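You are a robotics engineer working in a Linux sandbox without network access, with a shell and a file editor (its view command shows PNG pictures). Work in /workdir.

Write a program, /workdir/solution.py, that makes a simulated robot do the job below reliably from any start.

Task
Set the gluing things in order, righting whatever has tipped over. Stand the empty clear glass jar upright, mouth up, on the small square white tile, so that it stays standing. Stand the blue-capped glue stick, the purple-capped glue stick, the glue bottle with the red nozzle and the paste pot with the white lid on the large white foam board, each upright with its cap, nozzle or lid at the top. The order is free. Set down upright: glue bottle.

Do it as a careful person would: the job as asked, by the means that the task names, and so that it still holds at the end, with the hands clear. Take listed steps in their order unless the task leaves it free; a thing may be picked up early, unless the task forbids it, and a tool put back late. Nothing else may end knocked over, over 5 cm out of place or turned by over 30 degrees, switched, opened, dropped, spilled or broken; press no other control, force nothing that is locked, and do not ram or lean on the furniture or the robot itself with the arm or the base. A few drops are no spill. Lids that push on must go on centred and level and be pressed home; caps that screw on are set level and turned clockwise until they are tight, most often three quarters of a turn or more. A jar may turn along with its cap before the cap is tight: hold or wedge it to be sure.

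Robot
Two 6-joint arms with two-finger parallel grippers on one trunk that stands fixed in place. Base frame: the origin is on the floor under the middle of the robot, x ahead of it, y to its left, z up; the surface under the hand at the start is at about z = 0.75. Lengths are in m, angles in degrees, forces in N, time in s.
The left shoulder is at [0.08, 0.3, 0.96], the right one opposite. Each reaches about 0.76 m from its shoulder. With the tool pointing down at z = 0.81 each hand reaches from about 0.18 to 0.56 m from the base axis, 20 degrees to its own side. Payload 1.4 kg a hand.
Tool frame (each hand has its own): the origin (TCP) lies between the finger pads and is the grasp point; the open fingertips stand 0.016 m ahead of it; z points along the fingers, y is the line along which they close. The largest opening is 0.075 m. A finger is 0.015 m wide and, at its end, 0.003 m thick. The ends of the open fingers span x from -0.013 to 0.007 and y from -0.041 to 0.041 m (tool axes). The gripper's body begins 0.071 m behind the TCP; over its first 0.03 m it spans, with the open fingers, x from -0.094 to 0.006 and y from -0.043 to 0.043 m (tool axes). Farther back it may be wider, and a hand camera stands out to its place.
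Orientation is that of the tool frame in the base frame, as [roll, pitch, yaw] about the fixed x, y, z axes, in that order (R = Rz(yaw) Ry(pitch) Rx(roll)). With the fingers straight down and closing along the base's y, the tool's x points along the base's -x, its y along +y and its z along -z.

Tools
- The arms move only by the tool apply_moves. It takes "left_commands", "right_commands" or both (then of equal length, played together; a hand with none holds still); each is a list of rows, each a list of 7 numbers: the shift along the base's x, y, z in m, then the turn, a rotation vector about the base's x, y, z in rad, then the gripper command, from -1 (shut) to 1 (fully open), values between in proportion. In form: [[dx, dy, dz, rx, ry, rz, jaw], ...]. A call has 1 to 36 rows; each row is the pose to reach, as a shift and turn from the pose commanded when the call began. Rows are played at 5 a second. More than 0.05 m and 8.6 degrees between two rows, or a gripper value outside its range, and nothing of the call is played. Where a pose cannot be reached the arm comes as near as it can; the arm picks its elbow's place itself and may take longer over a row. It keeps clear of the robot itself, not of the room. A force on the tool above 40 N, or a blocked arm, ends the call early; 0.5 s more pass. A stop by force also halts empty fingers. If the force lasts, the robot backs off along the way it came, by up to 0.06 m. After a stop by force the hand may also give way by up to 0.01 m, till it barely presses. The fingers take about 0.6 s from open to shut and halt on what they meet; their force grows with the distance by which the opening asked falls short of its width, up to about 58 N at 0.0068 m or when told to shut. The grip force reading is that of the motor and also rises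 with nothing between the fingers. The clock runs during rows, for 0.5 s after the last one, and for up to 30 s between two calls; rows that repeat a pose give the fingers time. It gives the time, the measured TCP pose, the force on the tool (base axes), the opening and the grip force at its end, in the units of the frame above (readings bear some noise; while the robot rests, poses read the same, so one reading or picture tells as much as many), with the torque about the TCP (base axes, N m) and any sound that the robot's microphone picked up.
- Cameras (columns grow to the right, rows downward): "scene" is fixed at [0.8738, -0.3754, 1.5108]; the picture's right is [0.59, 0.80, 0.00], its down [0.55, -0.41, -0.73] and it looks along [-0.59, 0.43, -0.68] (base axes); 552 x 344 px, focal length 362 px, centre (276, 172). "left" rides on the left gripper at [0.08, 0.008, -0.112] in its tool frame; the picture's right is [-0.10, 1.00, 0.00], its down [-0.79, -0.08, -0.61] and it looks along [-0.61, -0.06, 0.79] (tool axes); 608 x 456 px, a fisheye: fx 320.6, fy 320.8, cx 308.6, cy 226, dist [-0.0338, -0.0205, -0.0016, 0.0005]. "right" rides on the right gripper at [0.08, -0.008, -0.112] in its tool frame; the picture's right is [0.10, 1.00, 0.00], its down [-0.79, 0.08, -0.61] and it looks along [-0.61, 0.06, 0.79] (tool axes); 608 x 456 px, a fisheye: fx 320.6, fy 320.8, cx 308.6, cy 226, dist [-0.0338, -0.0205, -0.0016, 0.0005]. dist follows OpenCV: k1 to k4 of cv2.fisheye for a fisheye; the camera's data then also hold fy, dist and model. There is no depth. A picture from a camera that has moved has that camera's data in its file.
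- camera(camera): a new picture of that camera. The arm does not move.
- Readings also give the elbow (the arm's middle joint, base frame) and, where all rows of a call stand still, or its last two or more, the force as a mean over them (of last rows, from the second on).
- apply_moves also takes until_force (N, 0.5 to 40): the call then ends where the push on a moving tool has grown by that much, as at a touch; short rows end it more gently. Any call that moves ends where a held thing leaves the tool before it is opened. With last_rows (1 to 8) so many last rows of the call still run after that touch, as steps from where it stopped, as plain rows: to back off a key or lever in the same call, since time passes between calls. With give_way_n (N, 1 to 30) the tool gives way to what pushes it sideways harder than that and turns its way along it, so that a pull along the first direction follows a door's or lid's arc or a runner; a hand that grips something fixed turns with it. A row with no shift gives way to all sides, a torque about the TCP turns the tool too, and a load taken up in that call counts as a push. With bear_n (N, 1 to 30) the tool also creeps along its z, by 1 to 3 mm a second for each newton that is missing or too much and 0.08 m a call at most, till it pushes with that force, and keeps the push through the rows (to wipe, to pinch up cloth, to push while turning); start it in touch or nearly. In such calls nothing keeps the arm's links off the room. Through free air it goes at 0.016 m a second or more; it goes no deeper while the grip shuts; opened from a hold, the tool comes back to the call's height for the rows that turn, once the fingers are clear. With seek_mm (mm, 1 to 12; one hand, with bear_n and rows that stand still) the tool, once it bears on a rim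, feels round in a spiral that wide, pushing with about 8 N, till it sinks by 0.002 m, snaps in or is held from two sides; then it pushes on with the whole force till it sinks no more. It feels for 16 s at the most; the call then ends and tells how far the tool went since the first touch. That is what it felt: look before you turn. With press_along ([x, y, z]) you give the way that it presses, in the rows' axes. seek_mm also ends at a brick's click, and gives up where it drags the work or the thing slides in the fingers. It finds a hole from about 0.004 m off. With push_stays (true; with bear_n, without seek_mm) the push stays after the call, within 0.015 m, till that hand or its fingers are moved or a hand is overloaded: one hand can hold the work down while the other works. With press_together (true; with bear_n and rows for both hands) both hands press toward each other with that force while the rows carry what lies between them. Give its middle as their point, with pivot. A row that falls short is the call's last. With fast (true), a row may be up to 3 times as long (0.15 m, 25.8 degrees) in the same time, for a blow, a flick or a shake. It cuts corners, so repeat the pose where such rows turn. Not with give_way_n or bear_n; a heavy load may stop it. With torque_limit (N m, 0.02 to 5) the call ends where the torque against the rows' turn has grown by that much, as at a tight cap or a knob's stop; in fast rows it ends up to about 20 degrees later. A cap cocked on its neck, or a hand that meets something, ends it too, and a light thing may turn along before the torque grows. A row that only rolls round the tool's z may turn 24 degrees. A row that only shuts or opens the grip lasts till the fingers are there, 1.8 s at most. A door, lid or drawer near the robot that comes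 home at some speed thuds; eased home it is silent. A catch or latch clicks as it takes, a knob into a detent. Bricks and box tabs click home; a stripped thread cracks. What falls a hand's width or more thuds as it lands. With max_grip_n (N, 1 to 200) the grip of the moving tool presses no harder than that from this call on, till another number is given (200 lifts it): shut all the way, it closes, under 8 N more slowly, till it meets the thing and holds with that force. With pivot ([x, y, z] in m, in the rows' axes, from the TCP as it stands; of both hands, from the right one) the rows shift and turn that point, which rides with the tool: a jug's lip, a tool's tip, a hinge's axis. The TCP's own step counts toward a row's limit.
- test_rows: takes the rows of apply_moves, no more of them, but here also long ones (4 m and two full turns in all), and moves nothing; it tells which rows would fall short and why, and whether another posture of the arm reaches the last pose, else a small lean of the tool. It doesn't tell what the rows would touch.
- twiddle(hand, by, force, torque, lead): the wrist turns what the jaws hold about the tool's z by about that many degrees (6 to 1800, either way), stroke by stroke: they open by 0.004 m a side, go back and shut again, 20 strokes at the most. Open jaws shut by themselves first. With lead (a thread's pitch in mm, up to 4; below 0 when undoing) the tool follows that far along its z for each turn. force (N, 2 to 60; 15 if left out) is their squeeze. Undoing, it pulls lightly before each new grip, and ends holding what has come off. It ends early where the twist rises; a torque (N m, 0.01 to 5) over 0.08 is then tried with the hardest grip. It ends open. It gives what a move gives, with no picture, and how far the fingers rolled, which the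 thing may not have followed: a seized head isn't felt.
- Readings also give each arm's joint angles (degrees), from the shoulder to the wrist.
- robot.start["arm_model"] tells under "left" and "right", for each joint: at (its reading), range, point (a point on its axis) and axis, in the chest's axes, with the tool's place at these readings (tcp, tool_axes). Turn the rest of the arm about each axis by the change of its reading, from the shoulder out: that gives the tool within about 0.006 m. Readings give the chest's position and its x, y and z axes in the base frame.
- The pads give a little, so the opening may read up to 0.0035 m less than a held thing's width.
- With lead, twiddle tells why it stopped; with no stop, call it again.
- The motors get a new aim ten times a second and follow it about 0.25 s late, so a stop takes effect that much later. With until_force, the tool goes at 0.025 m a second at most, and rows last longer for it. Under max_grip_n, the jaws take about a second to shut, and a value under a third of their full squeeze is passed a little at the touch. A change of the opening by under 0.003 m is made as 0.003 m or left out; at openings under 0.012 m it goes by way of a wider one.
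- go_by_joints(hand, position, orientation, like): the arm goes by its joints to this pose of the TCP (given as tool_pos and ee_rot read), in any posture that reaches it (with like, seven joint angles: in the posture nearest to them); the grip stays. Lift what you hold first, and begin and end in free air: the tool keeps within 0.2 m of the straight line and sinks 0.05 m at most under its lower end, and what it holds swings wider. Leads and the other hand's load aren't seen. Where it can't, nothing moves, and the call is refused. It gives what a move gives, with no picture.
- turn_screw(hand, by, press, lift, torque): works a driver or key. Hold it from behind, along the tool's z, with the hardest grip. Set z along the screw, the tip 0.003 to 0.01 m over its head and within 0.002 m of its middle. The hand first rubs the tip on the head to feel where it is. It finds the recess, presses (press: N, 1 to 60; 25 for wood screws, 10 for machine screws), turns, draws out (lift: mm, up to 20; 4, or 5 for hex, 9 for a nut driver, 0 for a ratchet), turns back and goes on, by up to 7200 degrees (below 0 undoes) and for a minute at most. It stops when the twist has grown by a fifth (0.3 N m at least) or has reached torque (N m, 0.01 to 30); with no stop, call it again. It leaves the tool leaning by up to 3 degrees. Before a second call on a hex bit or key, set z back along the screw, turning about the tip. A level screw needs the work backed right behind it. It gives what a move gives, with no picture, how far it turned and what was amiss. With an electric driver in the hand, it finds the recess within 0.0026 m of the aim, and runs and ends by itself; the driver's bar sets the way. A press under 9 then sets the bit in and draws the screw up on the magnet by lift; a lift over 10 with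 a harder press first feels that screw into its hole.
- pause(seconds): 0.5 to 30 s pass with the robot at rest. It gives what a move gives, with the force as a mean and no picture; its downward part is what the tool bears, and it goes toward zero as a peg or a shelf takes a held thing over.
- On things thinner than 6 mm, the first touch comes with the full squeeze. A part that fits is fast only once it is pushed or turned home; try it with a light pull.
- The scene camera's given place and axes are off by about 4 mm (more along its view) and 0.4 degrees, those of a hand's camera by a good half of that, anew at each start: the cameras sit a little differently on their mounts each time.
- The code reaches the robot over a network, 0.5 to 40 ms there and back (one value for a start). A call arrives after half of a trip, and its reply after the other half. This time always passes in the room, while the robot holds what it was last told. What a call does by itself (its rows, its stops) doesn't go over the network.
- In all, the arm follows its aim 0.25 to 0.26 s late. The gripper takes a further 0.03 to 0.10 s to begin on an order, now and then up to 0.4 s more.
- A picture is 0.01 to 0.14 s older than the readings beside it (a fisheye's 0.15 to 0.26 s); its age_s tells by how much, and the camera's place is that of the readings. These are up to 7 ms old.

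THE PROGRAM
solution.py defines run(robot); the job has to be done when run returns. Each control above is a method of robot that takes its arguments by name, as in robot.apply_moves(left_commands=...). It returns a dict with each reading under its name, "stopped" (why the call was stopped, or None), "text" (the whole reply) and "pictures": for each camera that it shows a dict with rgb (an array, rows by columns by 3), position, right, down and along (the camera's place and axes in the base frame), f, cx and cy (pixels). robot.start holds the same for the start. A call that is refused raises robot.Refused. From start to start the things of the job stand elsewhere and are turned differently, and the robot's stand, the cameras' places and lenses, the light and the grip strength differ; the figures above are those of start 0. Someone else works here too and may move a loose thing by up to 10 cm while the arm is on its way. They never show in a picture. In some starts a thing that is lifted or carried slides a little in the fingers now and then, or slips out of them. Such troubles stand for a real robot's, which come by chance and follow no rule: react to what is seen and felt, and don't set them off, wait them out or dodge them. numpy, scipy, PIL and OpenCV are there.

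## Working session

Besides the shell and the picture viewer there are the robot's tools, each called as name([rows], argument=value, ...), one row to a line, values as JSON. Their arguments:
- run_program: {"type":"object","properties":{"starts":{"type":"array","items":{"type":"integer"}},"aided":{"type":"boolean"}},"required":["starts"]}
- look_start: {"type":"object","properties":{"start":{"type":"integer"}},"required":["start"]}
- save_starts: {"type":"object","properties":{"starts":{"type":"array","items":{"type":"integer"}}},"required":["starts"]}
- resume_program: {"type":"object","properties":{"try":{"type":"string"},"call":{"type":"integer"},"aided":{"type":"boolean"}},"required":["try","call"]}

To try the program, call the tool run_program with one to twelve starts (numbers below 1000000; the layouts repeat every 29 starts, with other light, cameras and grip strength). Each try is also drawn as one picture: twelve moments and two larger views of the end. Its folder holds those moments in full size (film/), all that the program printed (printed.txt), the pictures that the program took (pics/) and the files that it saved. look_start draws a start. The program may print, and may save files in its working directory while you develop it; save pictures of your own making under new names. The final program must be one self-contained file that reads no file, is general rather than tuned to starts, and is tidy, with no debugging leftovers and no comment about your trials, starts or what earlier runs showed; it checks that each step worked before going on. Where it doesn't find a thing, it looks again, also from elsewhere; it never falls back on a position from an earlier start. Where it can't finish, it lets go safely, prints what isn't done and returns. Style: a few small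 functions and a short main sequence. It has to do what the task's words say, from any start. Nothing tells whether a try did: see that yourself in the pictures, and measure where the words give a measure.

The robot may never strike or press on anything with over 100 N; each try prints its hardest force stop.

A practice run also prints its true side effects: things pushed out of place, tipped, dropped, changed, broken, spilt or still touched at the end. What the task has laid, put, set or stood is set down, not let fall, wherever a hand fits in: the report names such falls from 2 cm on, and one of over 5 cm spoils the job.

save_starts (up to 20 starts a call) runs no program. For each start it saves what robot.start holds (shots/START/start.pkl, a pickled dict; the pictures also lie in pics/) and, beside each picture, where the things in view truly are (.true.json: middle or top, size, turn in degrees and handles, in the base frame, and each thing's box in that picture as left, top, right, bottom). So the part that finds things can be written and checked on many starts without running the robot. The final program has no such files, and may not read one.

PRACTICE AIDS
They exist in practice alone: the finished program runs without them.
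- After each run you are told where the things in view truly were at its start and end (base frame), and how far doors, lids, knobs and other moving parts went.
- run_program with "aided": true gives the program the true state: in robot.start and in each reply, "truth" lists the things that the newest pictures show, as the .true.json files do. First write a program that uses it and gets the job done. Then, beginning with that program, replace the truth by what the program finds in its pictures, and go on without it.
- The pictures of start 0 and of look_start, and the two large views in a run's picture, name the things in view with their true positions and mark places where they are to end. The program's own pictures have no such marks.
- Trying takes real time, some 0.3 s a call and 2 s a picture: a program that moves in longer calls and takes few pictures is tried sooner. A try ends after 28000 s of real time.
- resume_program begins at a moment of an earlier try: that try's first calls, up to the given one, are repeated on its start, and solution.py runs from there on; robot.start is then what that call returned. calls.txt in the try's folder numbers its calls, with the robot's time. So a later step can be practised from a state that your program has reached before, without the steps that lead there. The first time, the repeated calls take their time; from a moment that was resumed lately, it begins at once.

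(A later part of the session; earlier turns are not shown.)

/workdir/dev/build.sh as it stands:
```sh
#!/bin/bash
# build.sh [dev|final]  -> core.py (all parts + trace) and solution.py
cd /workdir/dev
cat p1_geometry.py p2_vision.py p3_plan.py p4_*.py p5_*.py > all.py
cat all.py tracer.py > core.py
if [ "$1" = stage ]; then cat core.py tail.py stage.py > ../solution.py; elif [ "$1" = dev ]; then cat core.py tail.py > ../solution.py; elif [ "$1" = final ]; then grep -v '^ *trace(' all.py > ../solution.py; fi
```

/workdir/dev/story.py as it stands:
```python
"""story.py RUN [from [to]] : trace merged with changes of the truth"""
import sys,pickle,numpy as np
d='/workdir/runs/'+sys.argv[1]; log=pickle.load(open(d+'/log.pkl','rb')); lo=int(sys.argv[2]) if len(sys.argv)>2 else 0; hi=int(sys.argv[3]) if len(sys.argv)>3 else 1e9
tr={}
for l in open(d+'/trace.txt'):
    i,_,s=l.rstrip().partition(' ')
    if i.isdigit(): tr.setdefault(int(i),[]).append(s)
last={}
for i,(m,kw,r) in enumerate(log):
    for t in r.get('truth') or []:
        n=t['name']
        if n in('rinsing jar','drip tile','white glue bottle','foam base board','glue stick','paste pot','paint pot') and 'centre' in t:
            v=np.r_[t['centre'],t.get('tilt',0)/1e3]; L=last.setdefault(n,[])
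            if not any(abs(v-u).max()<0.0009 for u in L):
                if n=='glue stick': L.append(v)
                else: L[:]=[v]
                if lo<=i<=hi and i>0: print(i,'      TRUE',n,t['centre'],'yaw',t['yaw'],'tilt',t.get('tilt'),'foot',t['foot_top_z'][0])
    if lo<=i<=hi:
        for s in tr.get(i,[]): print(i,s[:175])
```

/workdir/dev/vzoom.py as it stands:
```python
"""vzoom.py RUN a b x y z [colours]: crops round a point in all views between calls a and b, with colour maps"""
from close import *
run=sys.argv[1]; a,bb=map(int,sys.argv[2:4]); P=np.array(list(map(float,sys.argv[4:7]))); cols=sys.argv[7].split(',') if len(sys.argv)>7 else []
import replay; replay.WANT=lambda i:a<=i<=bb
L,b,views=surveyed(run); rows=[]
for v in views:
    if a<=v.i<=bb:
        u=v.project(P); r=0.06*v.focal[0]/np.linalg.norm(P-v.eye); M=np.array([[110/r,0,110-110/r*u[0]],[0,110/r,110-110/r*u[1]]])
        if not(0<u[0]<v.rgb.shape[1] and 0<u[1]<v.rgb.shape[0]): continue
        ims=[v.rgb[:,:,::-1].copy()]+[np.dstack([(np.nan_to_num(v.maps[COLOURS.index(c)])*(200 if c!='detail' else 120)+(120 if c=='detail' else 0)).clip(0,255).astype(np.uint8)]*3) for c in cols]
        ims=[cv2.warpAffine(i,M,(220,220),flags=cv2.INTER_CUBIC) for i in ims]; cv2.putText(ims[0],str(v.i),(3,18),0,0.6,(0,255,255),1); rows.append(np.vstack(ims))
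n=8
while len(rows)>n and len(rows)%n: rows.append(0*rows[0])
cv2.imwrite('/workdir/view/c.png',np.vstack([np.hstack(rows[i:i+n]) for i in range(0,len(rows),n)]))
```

run_program(starts=[16,19,2,9], aided=true)

```text
start 16: the program ran to its end; ended at 888 s after 428 calls; force stops 0; side effects: glue stick was dropped, not set down; glue stick was let fall 7 cm into its place; picture: runs/017_start16/film.png
truly, at the start (base frame, m): rinsing jar middle [0.541, 0.155, 0.782], turned -89.0 degrees; drip tile middle [0.368, 0.042, 0.753], turned 35.0 degrees; white glue bottle middle [0.507, -0.033, 0.837], turned 62.0 degrees; foam base board top [0.38, -0.266, 0.755], turned -90.0 degrees; glue stick middle [0.53, -0.306, 0.791], turned -90.0 degrees; glue stick middle [0.55, -0.216, 0.791], turned -90.0 degrees; paste pot middle [0.39, -0.066, 0.775], turned -90.0 degrees; foam base board middle [0.38, -0.266, 0.752], turned -90.0 degrees; glue stick cap middle [0.53, -0.306, 0.822], turned -90.0 degrees; paint pot lid middle [0.43, 0.154, 0.797], turned -90.0 degrees; glue stick cap middle [0.55, -0.216, 0.822], turned -90.0 degrees; blue glue stick knob middle [0.53, -0.306, 0.756], turned to -0.0 degrees (shut 0.0, open 720.0); paint pot middle [0.43, 0.154, 0.775], turned -90.0 degrees; purple glue stick knob middle [0.55, -0.216, 0.756], turned to -0.0 degrees (shut 0.0, open 720.0); paper swim ring middle [0.58, -0.335, 0.75], its own corners [[0.569, -0.324, 0.75], [0.569, -0.346, 0.75], [0.591, -0.346, 0.75], [0.591, -0.324, 0.75]], 100% lying open; paper swim ring middle [0.585, -0.265, 0.75], its own corners [[0.574, -0.254, 0.75], [0.574, -0.276, 0.75], [0.596, -0.276, 0.75], [0.596, -0.254, 0.75]], 100% lying open
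truly, at the end (base frame, m): rinsing jar middle [0.371, 0.045, 0.8], turned -165.0 degrees; drip tile middle [0.368, 0.042, 0.753], turned 35.0 degrees; white glue bottle middle [0.38, -0.203, 0.842], turned 35.0 degrees; foam base board top [0.379, -0.267, 0.755], turned -90.0 degrees; glue stick middle [0.417, -0.343, 0.796], turned -59.0 degrees; glue stick middle [0.424, -0.263, 0.796], turned 158.0 degrees; paste pot middle [0.344, -0.279, 0.78], turned -117.0 degrees; glue stick cap middle [0.417, -0.343, 0.827], turned -59.0 degrees; paste pot lid middle [0.344, -0.279, 0.802], turned -117.0 degrees; blue glue stick knob middle [0.417, -0.343, 0.761], turned to -0.0 degrees (shut 0.0, open 720.0); glue stick cap middle [0.424, -0.263, 0.827], turned 158.0 degrees; foam base board middle [0.379, -0.267, 0.752], turned -90.0 degrees; purple glue stick knob middle [0.424, -0.263, 0.761], turned to -0.0 degrees (shut 0.0, open 720.0)
truly, parts that move: blue glue stick knob turns from 0 (shut) to 720 (open) degrees: -0 at the start, -0 to -0 on the way, -0 at the end; purple glue stick knob turns from 0 (shut) to 720 (open) degrees: -0 at the start, -0 to -0 on the way, -0 at the end; black binder clip jaw turns from 0 (shut) to 38 (open) degrees: -0 at the start, -0 to -0 on the way, -0 at the end; black binder clip upper wire turns from 0 (shut) to 160 (open) degrees: -0 at the start, -0 to -0 on the way, -0 at the end
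Looking again, since staged.
Looking again, since staged.
All things stand in their places.

start 19: the program ran to its end; ended at 1762 s after 777 calls; force stops 0; side effects: paste tipped; picture: runs/017_start19/film.png
truly, at the start (base frame, m): rinsing jar middle [0.541, 0.24, 0.782], turned -89.0 degrees; drip tile middle [0.377, 0.125, 0.753], turned 21.0 degrees; white glue bottle middle [0.513, 0.009, 0.837], turned 5.0 degrees; foam base board top [0.38, -0.181, 0.755], turned -90.0 degrees; glue stick middle [0.53, -0.221, 0.791], turned -90.0 degrees; glue stick middle [0.55, -0.131, 0.791], turned -90.0 degrees; paste pot middle [0.39, 0.019, 0.775], turned -90.0 degrees; paint pot lid middle [0.43, 0.239, 0.797], turned -90.0 degrees; paint pot middle [0.43, 0.239, 0.775], turned -90.0 degrees; glue stick cap middle [0.53, -0.221, 0.822], turned -90.0 degrees; foam base board middle [0.38, -0.181, 0.752], turned -90.0 degrees; blue glue stick knob middle [0.53, -0.221, 0.756], turned to -0.0 degrees (shut 0.0, open 720.0); paper swim ring middle [0.585, -0.315, 0.75], its own corners [[0.574, -0.304, 0.75], [0.574, -0.326, 0.75], [0.596, -0.326, 0.75], [0.596, -0.304, 0.75]], 100% lying open; glue stick cap middle [0.55, -0.131, 0.822], turned -90.0 degrees; paper swim ring middle [0.58, -0.385, 0.75], its own corners [[0.569, -0.374, 0.75], [0.569, -0.396, 0.75], [0.591, -0.396, 0.75], [0.591, -0.374, 0.75]], 100% lying open; purple glue stick knob middle [0.55, -0.131, 0.756], turned to -0.0 degrees (shut 0.0, open 720.0)
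truly, at the end (base frame, m): rinsing jar middle [0.381, 0.119, 0.8], turned -167.0 degrees; drip tile middle [0.377, 0.125, 0.753], turned 21.0 degrees; white glue bottle middle [0.385, -0.117, 0.842], turned 13.0 degrees; foam base board top [0.38, -0.181, 0.755], turned -90.0 degrees; glue stick middle [0.417, -0.256, 0.796], turned -90.0 degrees; glue stick middle [0.42, -0.189, 0.796], turned -147.0 degrees; paste pot middle [0.433, 0.019, 0.776], turned -73.0 degrees; glue stick cap middle [0.417, -0.256, 0.827], turned -90.0 degrees; paint pot lid middle [0.43, 0.239, 0.797], turned -90.0 degrees; blue glue stick knob middle [0.417, -0.256, 0.761], turned to -0.0 degrees (shut 0.0, open 720.0); paint pot middle [0.43, 0.239, 0.775], turned -90.0 degrees; paper swim ring middle [0.58, -0.385, 0.75], its own corners [[0.569, -0.374, 0.75], [0.569, -0.396, 0.75], [0.591, -0.396, 0.75], [0.591, -0.374, 0.75]], 100% lying open; glue stick cap middle [0.42, -0.189, 0.827], turned -147.0 degrees
truly, parts that move: blue glue stick knob turns from 0 (shut) to 720 (open) degrees: -0 at the start, -0 to -0 on the way, -0 at the end; purple glue stick knob turns from 0 (shut) to 720 (open) degrees: -0 at the start, -0 to -0 on the way, 0 at the end; black binder clip jaw turns from 0 (shut) to 38 (open) degrees: -0 at the start, -0 to -0 on the way, -0 at the end; black binder clip upper wire turns from 0 (shut) to 160 (open) degrees: -0 at the start, -0 to -0 on the way, -0 at the end; hot glue rod slides from 0 (shut) to 45 (open) mm: 0 at the start, 0 to 0 on the way, 0 at the end
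Looking again, since staged.
Looking again, since the paste pot is not seen in its place.
Looking again, since staged.
Looking again, since the paste pot seems to lie the other way round.
Looking again, since the paste pot is not seen in its place.
Looking again, since found no clear way.
Looking again, since found no clear way.
Looking again, since found no clear way.
Not done: paste pot

start 2: the program ran to its end; ended at 1277 s after 613 calls; force stops 0; side effects: none; picture: runs/017_start2/film.png
truly, at the start (base frame, m): rinsing jar middle [0.591, 0.252, 0.782], turned -89.0 degrees; drip tile middle [0.457, 0.122, 0.753], turned 120.0 degrees; white glue bottle middle [0.562, 0.066, 0.837], turned -178.0 degrees; foam base board top [0.43, -0.169, 0.755], turned -90.0 degrees; glue stick middle [0.58, -0.209, 0.791], turned -90.0 degrees; glue stick middle [0.6, -0.119, 0.791], turned -90.0 degrees; paste pot middle [0.44, 0.031, 0.775], turned -90.0 degrees; paint pot lid middle [0.48, 0.251, 0.797], turned -90.0 degrees; paint pot middle [0.48, 0.251, 0.775], turned -90.0 degrees; foam base board middle [0.43, -0.169, 0.752], turned -90.0 degrees; glue stick cap middle [0.58, -0.209, 0.822], turned -90.0 degrees; blue glue stick knob middle [0.58, -0.209, 0.756], turned to -0.0 degrees (shut 0.0, open 720.0); paper swim ring middle [0.635, -0.315, 0.75], its own corners [[0.624, -0.304, 0.75], [0.624, -0.326, 0.75], [0.646, -0.326, 0.75], [0.646, -0.304, 0.75]], 100% lying open; glue stick cap middle [0.6, -0.119, 0.822], turned -90.0 degrees; paper swim ring middle [0.63, -0.385, 0.75], its own corners [[0.619, -0.374, 0.75], [0.619, -0.396, 0.75], [0.641, -0.396, 0.75], [0.641, -0.374, 0.75]], 100% lying open; paste pot lid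 middle [0.44, 0.031, 0.797], turned -90.0 degrees
truly, at the end (base frame, m): rinsing jar middle [0.642, 0.514, 0.783], turned -103.0 degrees; drip tile middle [0.457, 0.122, 0.753], turned 120.0 degrees; white glue bottle middle [0.394, -0.094, 0.842], turned -33.0 degrees; foam base board top [0.43, -0.169, 0.755], turned -90.0 degrees; glue stick middle [0.466, -0.238, 0.796], turned 134.0 degrees; glue stick middle [0.469, -0.175, 0.796], turned -105.0 degrees; paste pot middle [0.401, -0.181, 0.78], turned -90.0 degrees; glue stick cap middle [0.466, -0.238, 0.827], turned 134.0 degrees; paint pot lid middle [0.48, 0.251, 0.797], turned -90.0 degrees; paint pot middle [0.48, 0.251, 0.775], turned -90.0 degrees
truly, parts that move: blue glue stick knob turns from 0 (shut) to 720 (open) degrees: -0 at the start, -0 to 0.4 on the way, 0.4 at the end; purple glue stick knob turns from 0 (shut) to 720 (open) degrees: -0 at the start, -0 to -0 on the way, -0 at the end; black binder clip jaw turns from 0 (shut) to 38 (open) degrees: -0 at the start, -0 to -0 on the way, -0 at the end; black binder clip upper wire turns from 0 (shut) to 160 (open) degrees: -0 at the start, -0 to -0 on the way, -0 at the end; black binder clip lower wire turns from 0 (shut) to 160 (open) degrees: -0 at the start, -0 to -0 on the way, -0 at the end
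Looking again, since staged.
Looking again, since stopped in row 5 (right hand): the held thing left the tool; the commanded pose is now the measured one.
Looking again, since staged.
Looking again, since stopped in row 5 (left hand): the held thing left the tool; the commanded pose is now the measured one.
Looking again, since the jar is not seen in its place.
The jar was not found.
The jar was not found.
Not done: jar

start 9: the program ran to its end; ended at 1750 s after 729 calls; force stops 0; side effects: paste tipped; glue stick was dropped, not set down; glue stick was let fall 7 cm into its place; picture: runs/017_start9/film.png
truly, at the start (base frame, m): rinsing jar middle [0.491, 0.218, 0.782], turned -89.0 degrees; drip tile middle [0.258, -0.026, 0.753], turned -175.0 degrees; white glue bottle middle [0.438, -0.011, 0.837], turned 86.0 degrees; foam base board top [0.33, -0.203, 0.755], turned -90.0 degrees; glue stick middle [0.48, -0.243, 0.791], turned -90.0 degrees; glue stick middle [0.5, -0.153, 0.791], turned -90.0 degrees; paste pot middle [0.34, -0.003, 0.775], turned -90.0 degrees; glue stick cap middle [0.48, -0.243, 0.822], turned -90.0 degrees; paint pot lid middle [0.38, 0.217, 0.797], turned -90.0 degrees; paint pot middle [0.38, 0.217, 0.775], turned -90.0 degrees; blue glue stick knob middle [0.48, -0.243, 0.756], turned to -0.0 degrees (shut 0.0, open 720.0); foam base board middle [0.33, -0.203, 0.752], turned -90.0 degrees; paper swim ring middle [0.53, -0.285, 0.75], its own corners [[0.519, -0.274, 0.75], [0.519, -0.296, 0.75], [0.541, -0.296, 0.75], [0.541, -0.274, 0.75]], 100% lying open; glue stick cap middle [0.5, -0.153, 0.822], turned -90.0 degrees; purple glue stick knob middle [0.5, -0.153, 0.756], turned to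 -0.0 degrees (shut 0.0, open 720.0); wooden parasol stand middle [0.6, -0.245, 0.763], turned -90.0 degrees
truly, at the end (base frame, m): rinsing jar middle [0.259, -0.028, 0.8], turned 165.0 degrees; drip tile middle [0.258, -0.026, 0.753], turned -175.0 degrees; white glue bottle middle [0.33, -0.133, 0.842], turned 147.0 degrees; foam base board top [0.331, -0.203, 0.755], turned -90.0 degrees; glue stick middle [0.366, -0.278, 0.796], turned -90.0 degrees; glue stick middle [0.374, -0.201, 0.796], turned 145.0 degrees; paste pot middle [0.292, -0.244, 0.783], turned 75.0 degrees; glue stick cap middle [0.366, -0.278, 0.827], turned -90.0 degrees; blue glue stick knob middle [0.366, -0.278, 0.761], turned to 0.3 degrees (shut 0.0, open 720.0); paste pot lid middle [0.292, -0.244, 0.761], turned 75.0 degrees; glue stick cap middle [0.374, -0.201, 0.827], turned 145.0 degrees; paint pot lid middle [0.38, 0.217, 0.797], turned -90.0 degrees; craft paper sheet middle [0.612, 0.585, 0.75], its own corners [[0.511, 0.664, 0.75], [0.503, 0.517, 0.75], [0.713, 0.506, 0.75], [0.721, 0.653, 0.75]], 100% lying open; paint pot middle [0.38, 0.217, 0.775], turned -90.0 degrees; foam base board middle [0.331, -0.203, 0.752], turned -90.0 degrees; purple glue stick knob middle [0.374, -0.201, 0.761], turned to 0.1 degrees (shut 0.0, open 720.0)
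truly, parts that move: blue glue stick knob turns from 0 (shut) to 720 (open) degrees: -0 at the start, -0 to 0.3 on the way, 0.3 at the end; purple glue stick knob turns from 0 (shut) to 720 (open) degrees: -0 at the start, -0 to 0.1 on the way, 0.1 at the end; hot glue rod slides from 0 (shut) to 45 (open) mm: 0 at the start, 0 to 0 on the way, 0 at the end; black binder clip jaw turns from 0 (shut) to 38 (open) degrees: -0 at the start, -0 to -0 on the way, -0 at the end; black binder clip upper wire turns from 0 (shut) to 160 (open) degrees: -0 at the start, -0 to -0 on the way, -0 at the end; black binder clip lower wire turns from 0 (shut) to 160 (open) degrees: -0 at the start, -0 to -0 on the way, -0 at the end; glue gun switch slides from 0 (shut) to 8 (open) mm: 0 at the start, 0 to 0 on the way, 0 at the end
Looking again, since staged.
Looking again, since staged.
Looking again, since the paste pot seems to lie the other way round.
Looking again, since stopped in row 5 (right hand): the held thing left the tool; the commanded pose is now the measured one.
Looking again, since found no clear way.
All things stand in their places.
```

```bash
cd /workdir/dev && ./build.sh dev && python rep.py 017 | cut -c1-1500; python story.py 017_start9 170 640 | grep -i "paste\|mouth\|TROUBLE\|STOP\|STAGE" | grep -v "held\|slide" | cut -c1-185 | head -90
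```

```text
017_start16 44:blue/R2 79:purp/R2 [105 TROUBLE staged] 123:purp/R11 164:past/R4 [187 TROUBLE staged] 214:past/R4 254:bott/L2 292:jar/L11 338:jar/L4
   low 123:Spurp* 0.88, 175:past 0.30
   settles 51, over tol 51, max 19.6
017_start19 46:blue/R2 82:purp/R2 [114 TROUBLE staged] 133:purp/R8 186:past/R4 [192 TROUBLE the paste pot is not seen in its place] 219:past/R8 [249 TROUBLE staged] 318:bott/L2 361:past/L15 [373 TROUBLE the paste pot seems to lie the other way round] 399:past/L15 [444 TROUBLE the paste pot is not seen in its place] 466:jar/L12 512:jar/L4 560:past/L18 [600 TROUBLE found no clear way] 624:past/L19 [663 TROUBLE found no clear way] 687:past/L20 [719 TROUBLE found no clear way]
   low 133:Spurp* 0.85, 150:purp 0.40, 189:Spast* 0.42, 191:past 0.05, 219:Spast* 0.72, 275:Spast* 0.49, 298:Spast* 0.50, 318:Spast 0.52, 372:past 0.32, 372:mouth -0.09611, 399:mouth 0.3522, 414:past 0.30, 414:mouth -0.1088, 444:past 0.20, 572:past 0.28, 636:past 0.37, 703:past 0.35, 741:Spast* 0.69
   held 433:past 0mm 0.32/0.12, 543:jar 0mm 0.37/0.17
   settles 66, over tol 91, max 9.8
017_start2 45:blue/R2 [69 TROUBLE staged] 82:blue/R6 [100 STOP stopped in row 5 (right hand): the held thing left the tool; the ] [103 TROUBLE stopped in row 5 (right hand): the held thing left the tool; t] 117:purp/R2 158:past/R4 199:bott/R3 [230 TROUBLE staged] 251:bott/L2 [270 STOP stopped in row 5 (left hand): the held thing left the tool; the c] [273 TROUBLE stopped in row 5 (left hand): the held thing left the tool; th] 293:jar/L12 [299 TROUBLE the jar is not seen in its place] 362:blue/R17 400:blue/R6 446:bott/L5
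   low 82:Sblue* 0.86, 251:Sbott* 0.71, 293:Sbott* 0.80, 298:jar 0.16, 312:Sjar 0.29, 322:Sjar* 0.26, 342:Sjar 0.19, 362:Sjar 0.24, 513:bott 0.34, 552:Sjar 0.34, 573:Sjar 0.26, 593:Sjar 0.28, 613:Sjar 0.27
   settles 47, over tol 77, max 12.3
017_start9 44:blue/R2 78:purp/R2 [106 TROUBLE staged] 124:purp/R18 165:purp/R8 207:past/R5 [230 TROUBLE staged] 258:bott/R2 299:past/R16 [315 TROUBLE the paste pot seems to lie the other way round] 342:jar/L11 383:jar/L4 439:past/R17 [462 STOP stopped in row 5 (right hand): the held thing left the tool; the ] [465 TROUBLE stopped in row 5 (right hand): the held thing left the tool; t] 517:past/R5 [543 TROUBLE found no clear way] 592:past/R5
   low 124:Spurp* 0.82, 258:Spast* 0.84, 258:mouth 0.34, 314:mouth -0.3626, 342:mouth -0.05009, 454:mouth 0.5438, 492:Spast* 0.85, 492:Sjar 0.53, 568:Sjar 0.54, 675:Spast 0.45, 689:Spast 0.48, 709:Spast 0.47, 729:Spast 0.47
   settles 74, over tol 60, max 8.7
207 plan paste pot right 4.943 (0.3409 -0.0041 0.7780 h120.0 t180.0 l0) (0.2962 -0.2130 0.7830 h120.0 t180.0 l0)
211 search paste pot True 0 (0.3351 -0.0001 0.7500 h-32.8 t0.0 l-0) [1.26 0.9  0.18 0.04 0.43 0.46 0.22 0.22 0.32]
213 sight paste pot (0.3409 -0.0041 0.7500 h120.0 t0.0 l0) (0.3351 -0.0001 0.7500 h120.0 t-0.0 l0) 0.8575
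216 sight paste pot (0.3351 -0.0001 0.7500 h120.0 t-0.0 l0) (0.3346 -0.0000 0.7500 h120.0 t0.0 l0) 0.7481
219 sight paste pot (0.3346 -0.0000 0.7500 h120.0 t0.0 l0) (0.3342 0.0002 0.7493 h120.0 t-0.0 l0) 0.704
220       TRUE paste pot [0.339, -0.003, 0.775] yaw -90.0 tilt 0 foot 0.75
220 grip paste pot 0.0513
223       TRUE paste pot [0.337, -0.005, 0.807] yaw -90.0 tilt 1 foot 0.782
224       TRUE paste pot [0.339, -0.002, 0.814] yaw -90.0 tilt 0 foot 0.789
224 STAGE paste pot [3006.37 1552.34 3780.67    2.65]
225       TRUE paste pot [0.342, 0.0, 0.819] yaw -71.0 tilt 61 foot 0.777
226       TRUE paste pot [0.375, -0.044, 0.776] yaw 34.0 tilt 94 foot 0.744
230 TROUBLE staged
258 search paste pot True 5 (0.3717 -0.0228 0.7760 h280.5 t90.0 l-0) [0.11 0.13 0.1  0.14 0.11 0.84 0.25 0.29 0.24]
258 mouth 0.34
299 plan paste pot right 16.15 (0.3769 -0.0503 0.7760 h100.5 t170.0 l0) (0.3785 0.0385 0.7760 h45.0 t170.0 l0)
302 search paste pot True 0 (0.3687 -0.0199 0.7760 h282.3 t90.0 l-0) [1.12 0.54 0.2  0.22 0.09 0.62 0.64 0.31 0.25]
304 sight paste pot (0.3717 -0.0228 0.7760 h100.5 t-90.0 l0) (0.3687 -0.0190 0.7734 h101.6 t-90.0 l0) 0.8919
307 sight paste pot (0.3687 -0.0190 0.7760 h101.6 t-90.0 l0) (0.3678 -0.0184 0.7749 h102.4 t-90.0 l-0) 0.8785
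313 sight paste pot (0.3678 -0.0184 0.7760 h102.4 t-90.0 l-0) (0.3665 -0.0164 0.7748 h102.8 t-90.0 l-0) 0.584
314 mouth -0.3626
315 TROUBLE the paste pot seems to lie the other way round
342 search paste pot True 0 (0.3695 -0.0217 0.7760 h282.4 t90.0 l-0) [0.95 0.35 0.18 0.13 0.1  0.8  0.6  0.38 0.13]
342 mouth -0.05009
355 mouth 1.059
439 plan paste pot right 17.33 (0.3749 -0.0461 0.7760 h102.4 t175.0 l0) (0.4085 -0.0085 0.7760 h135.0 t175.0 l0)
445 search paste pot True 0 (0.3790 -0.0700 0.7760 h282.5 t-90.0 l-0) [1.14 0.53 0.24 0.17 0.14 0.43 0.74 0.76 0.38]
447 sight paste pot (0.3809 -0.0734 0.7760 h102.4 t90.0 l0) (0.3789 -0.0689 0.7733 h102.5 t90.0 l0) 0.8774
451 sight paste pot (0.3789 -0.0689 0.7760 h102.5 t90.0 l0) (0.3786 -0.0684 0.7726 h103.9 t90.0 l0) 0.8599
454 sight paste pot (0.3786 -0.0684 0.7760 h103.9 t90.0 l0) (0.3782 -0.0681 0.7725 h104.0 t90.0 l0) 0.6046
454 mouth 0.5438
455       TRUE paste pot [0.373, -0.045, 0.775] yaw 23.0 tilt 92 foot 0.742
455 grip paste pot 0.0498
458       TRUE paste pot [0.37, -0.047, 0.811] yaw 23.0 tilt 92 foot 0.779
459       TRUE paste pot [0.373, -0.043, 0.819] yaw 24.0 tilt 93 foot 0.786
462       TRUE paste pot [0.376, -0.01, 0.778] yaw 100.0 tilt 180 foot 0.753
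492 search paste pot True 1 (0.3762 -0.0131 0.7500 h-1.8 t-0.0 l-0) [0.47 0.85 0.11 0.14 0.03 0.47 0.51 0.43 0.44]
517 plan paste pot right 5.084 (0.3762 -0.0131 0.7780 h-30.0 t160.0 l0) (0.2907 -0.2415 0.7830 h-60.0 t160.0 l0)
520 search paste pot True 0 (0.3739 -0.0101 0.7500 h9.8 t0.0 l-0) [1.24 0.83 0.14 0.13 0.08 0.52 0.35 0.3  0.08]
522 sight paste pot (0.3762 -0.0131 0.7500 h-30.0 t0.0 l0) (0.3781 -0.0124 0.7456 h-30.0 t-0.0 l-0) 0.9727
525 sight paste pot (0.3781 -0.0124 0.7500 h-30.0 t-0.0 l-0) (0.3792 -0.0130 0.7446 h-30.0 t-0.0 l0) 0.8452
529 sight paste pot (0.3792 -0.0130 0.7500 h-30.0 t-0.0 l0) (0.3794 -0.0130 0.7445 h-30.0 t-0.0 l0) 0.7525
530       TRUE paste pot [0.376, -0.011, 0.779] yaw 100.0 tilt 180 foot 0.753
530 grip paste pot 0.0486
533       TRUE paste pot [0.374, -0.012, 0.817] yaw 100.0 tilt 179 foot 0.792
534       TRUE paste pot [0.376, -0.011, 0.822] yaw 100.0 tilt 180 foot 0.797
535       TRUE paste pot [0.376, -0.011, 0.823] yaw 100.0 tilt 180 foot 0.797
539       TRUE paste pot [0.376, -0.01, 0.823] yaw 100.0 tilt 180 foot 0.798
540       TRUE paste pot [0.377, -0.009, 0.822] yaw 100.0 tilt 179 foot 0.797
541       TRUE paste pot [0.361, -0.014, 0.778] yaw 105.0 tilt 180 foot 0.753
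543 TROUBLE found no clear way
568 search paste pot True 0 (0.3617 -0.0148 0.7500 h-46.9 t-0.0 l0) [1.06 0.91 0.11 0.11 0.14 0.5  0.49 0.47 0.4 ]
592 plan paste pot right 5.199 (0.3617 -0.0148 0.7780 h-30.0 t160.0 l0) (0.2907 -0.2415 0.7830 h-60.0 t160.0 l0)
595 search paste pot True 0 (0.3571 -0.0113 0.7500 h-36.1 t0.0 l-0) [1.28 0.83 0.18 0.13 0.09 0.37 0.44 0.31 0.29]
597 sight paste pot (0.3617 -0.0148 0.7500 h-30.0 t0.0 l0) (0.3618 -0.0138 0.7451 h-30.0 t-0.0 l-0) 0.9928
602 sight paste pot (0.3618 -0.0138 0.7500 h-30.0 t-0.0 l-0) (0.3586 -0.0126 0.7486 h-30.0 t-0.0 l-0) 0.6916
607 sight paste pot (0.3586 -0.0126 0.7500 h-30.0 t-0.0 l-0) (0.3596 -0.0129 0.7476 h-30.0 t-0.0 l-0) 0.4303
608 grip paste pot 0.0489
611       TRUE paste pot [0.358, -0.017, 0.812] yaw 106.0 tilt 179 foot 0.787
612       TRUE paste pot [0.361, -0.014, 0.819] yaw 106.0 tilt 180 foot 0.794
613       TRUE paste pot [0.361, -0.014, 0.82] yaw 106.0 tilt 180 foot 0.795
615       TRUE paste pot [0.376, -0.164, 0.936] yaw 92.0 tilt 177 foot 0.909
616       TRUE paste pot [0.374, -0.167, 0.934] yaw 92.0 tilt 177 foot 0.907
617       TRUE paste pot [0.375, -0.168, 0.933] yaw 92.0 tilt 177 foot 0.906
620       TRUE paste pot [0.29, -0.244, 0.828] yaw 75.0 tilt 177 foot 0.802
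621       TRUE paste pot [0.29, -0.242, 0.826] yaw 75.0 tilt 178 foot 0.8
622       TRUE paste pot [0.291, -0.242, 0.826] yaw 75.0 tilt 178 foot 0.8
624       TRUE paste pot [0.292, -0.242, 0.827] yaw 75.0 tilt 177 foot 0.8
625       TRUE paste pot [0.291, -0.243, 0.797] yaw 75.0 tilt 177 foot 0.77
626       TRUE paste pot [0.291, -0.243, 0.793] yaw 76.0 tilt 178 foot 0.767
627       TRUE paste pot [0.29, -0.245, 0.788] yaw 75.0 tilt 177 foot 0.762
628       TRUE paste pot [0.291, -0.243, 0.785] yaw 75.0 tilt 178 foot 0.758
629       TRUE paste pot [0.292, -0.244, 0.783] yaw 75.0 tilt 179 foot 0.758
630       TRUE paste pot [0.292, -0.244, 0.783] yaw 75.0 tilt 180 foot 0.758
635 sight paste pot (0.2907 -0.2415 0.7550 h-60.0 t0.0 l0) (0.2926 -0.2450 0.7512 h-60.0 t-0.0 l-0) 0.4961
```

```bash
cd /workdir/dev && python vzoom.py 017_start9 233 258 0.375 -0.044 0.776 && cp ../view/c.png /tmp/c1.png && python vzoom.py 017_start9 300 314 0.375 -0.044 0.776 && cp ../view/c.png /tmp/c2.png && python vzoom.py 017_start9 467 492 0.376 -0.01 0.776 && cp ../view/c.png /tmp/c3.png && python vzoom.py 017_start9 1 44 0.34 -0.003 0.776 && python -c "
import cv2,numpy as np
I=[cv2.imread(f)[:220] for f in ('/tmp/c1.png','/tmp/c2.png','/tmp/c3.png','/workdir/view/c.png')];w=max(i.shape[1] for i in I)
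cv2.imwrite('/workdir/view/d.png',np.vstack([cv2.copyMakeBorder(i,0,0,0,w-i.shape[1],0) for i in I]))"
```

```text
(no output)
```

View /workdir/view/d.png

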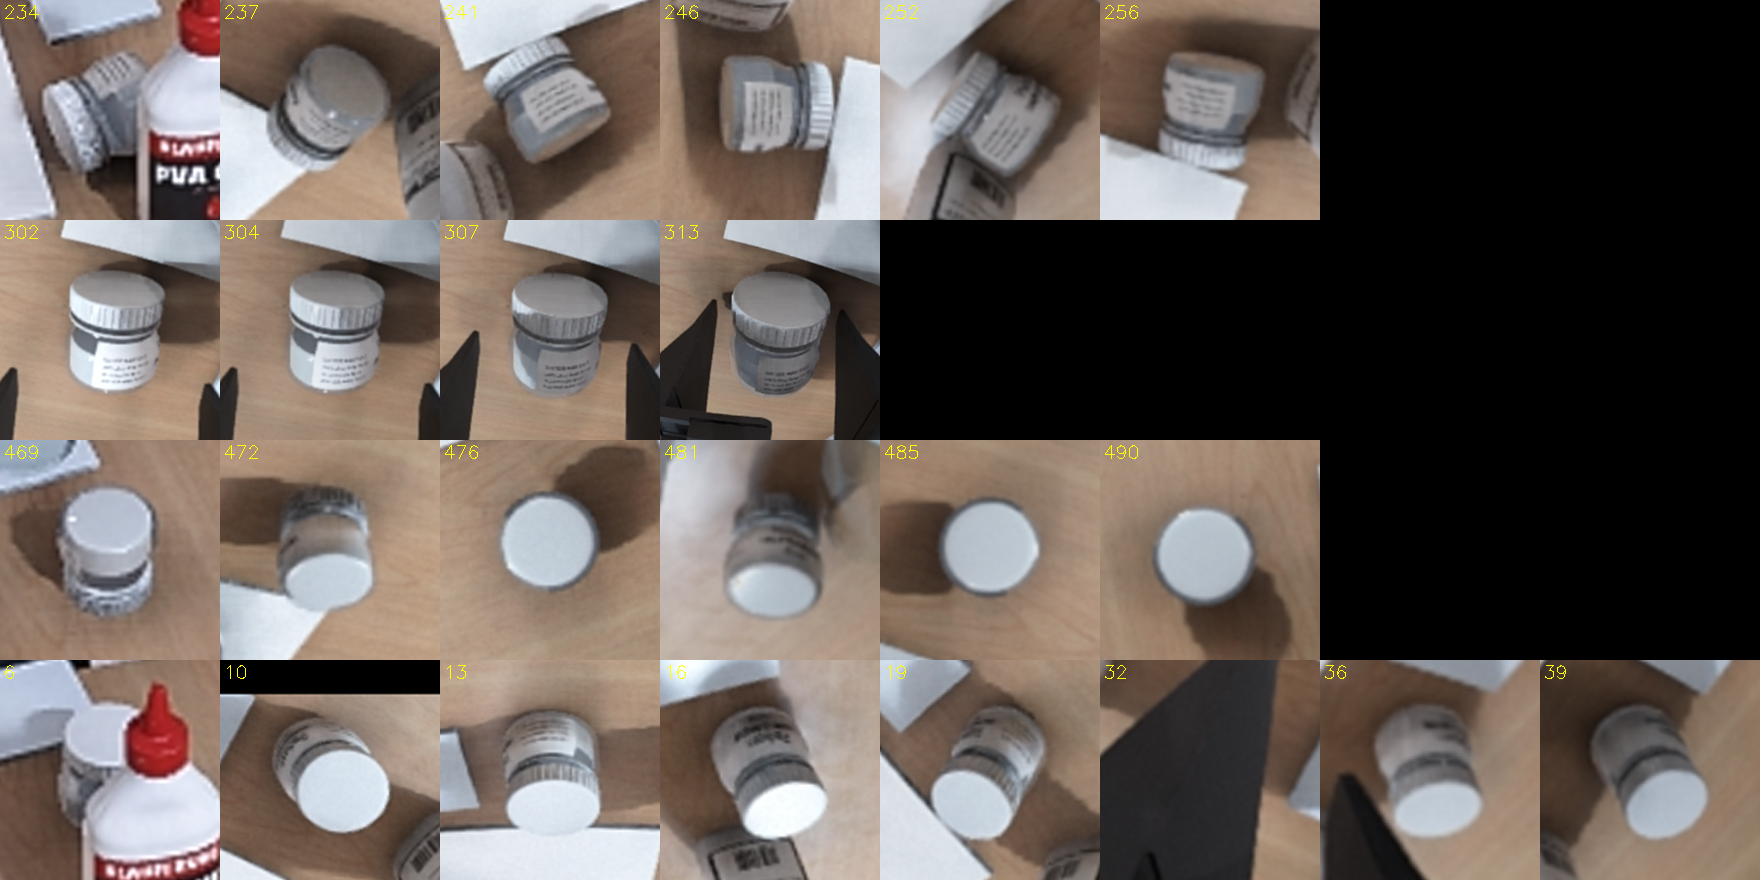

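```bash
cd /workdir/dev && python story.py 017_start2 270 365 | grep -i "jar\|TROUBLE" | cut -c1-185; python vzoom.py 017_start2 296 362 0.642 0.514 0.783 glass,detail
```

```text
273       TRUE rinsing jar [0.628, 0.45, 0.783] yaw -102.0 tilt 90 foot 0.737
273 TROUBLE stopped in row 5 (left hand): the held thing left the tool; the commanded pose is now the measured one
274       TRUE rinsing jar [0.642, 0.514, 0.783] yaw -103.0 tilt 90 foot 0.744
293 plan jar left 12.21 (0.5982 0.2524 0.7830 h1.3 t155.0 l-5) (0.4574 0.3997 0.7830 h105.0 t155.0 l0)
296 search jar True 0 (0.5463 0.2467 0.7830 h4.8 t90.0 l0) [ 0.55  0.5   0.08 -0.07  0.13  0.3   0.01  0.43  0.51]
298 sight jar (0.5482 0.2513 0.7830 h1.3 t90.0 l-5) (0.5426 0.2503 0.7836 h2.1 t90.0 l-5) 0.1608
299 TROUBLE the jar is not seen in its place
312 search jar True 0 (0.5360 0.2525 0.7830 h4.1 t90.0 l0) [0.29 0.1  0.01 0.08 0.05 0.09 0.1  0.04 0.08]
322 search jar True 8 (0.5482 0.1110 0.7830 h105.0 t90.0 l0) [0.22 0.1  0.08 0.16 0.15 0.19 0.06 0.07 0.26]
342 search jar False 4 (0.2954 -0.4349 0.7500 h-0.8 t0.0 l-0) [0.17 0.13 0.13 0.07 0.19 0.12 0.11 0.16 0.16]
362 search jar False 8 (0.2210 0.4300 0.7830 h4.0 t90.0 l0) [0.15 0.09 0.03 0.02 0.22 0.11 0.23 0.14 0.24]
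```

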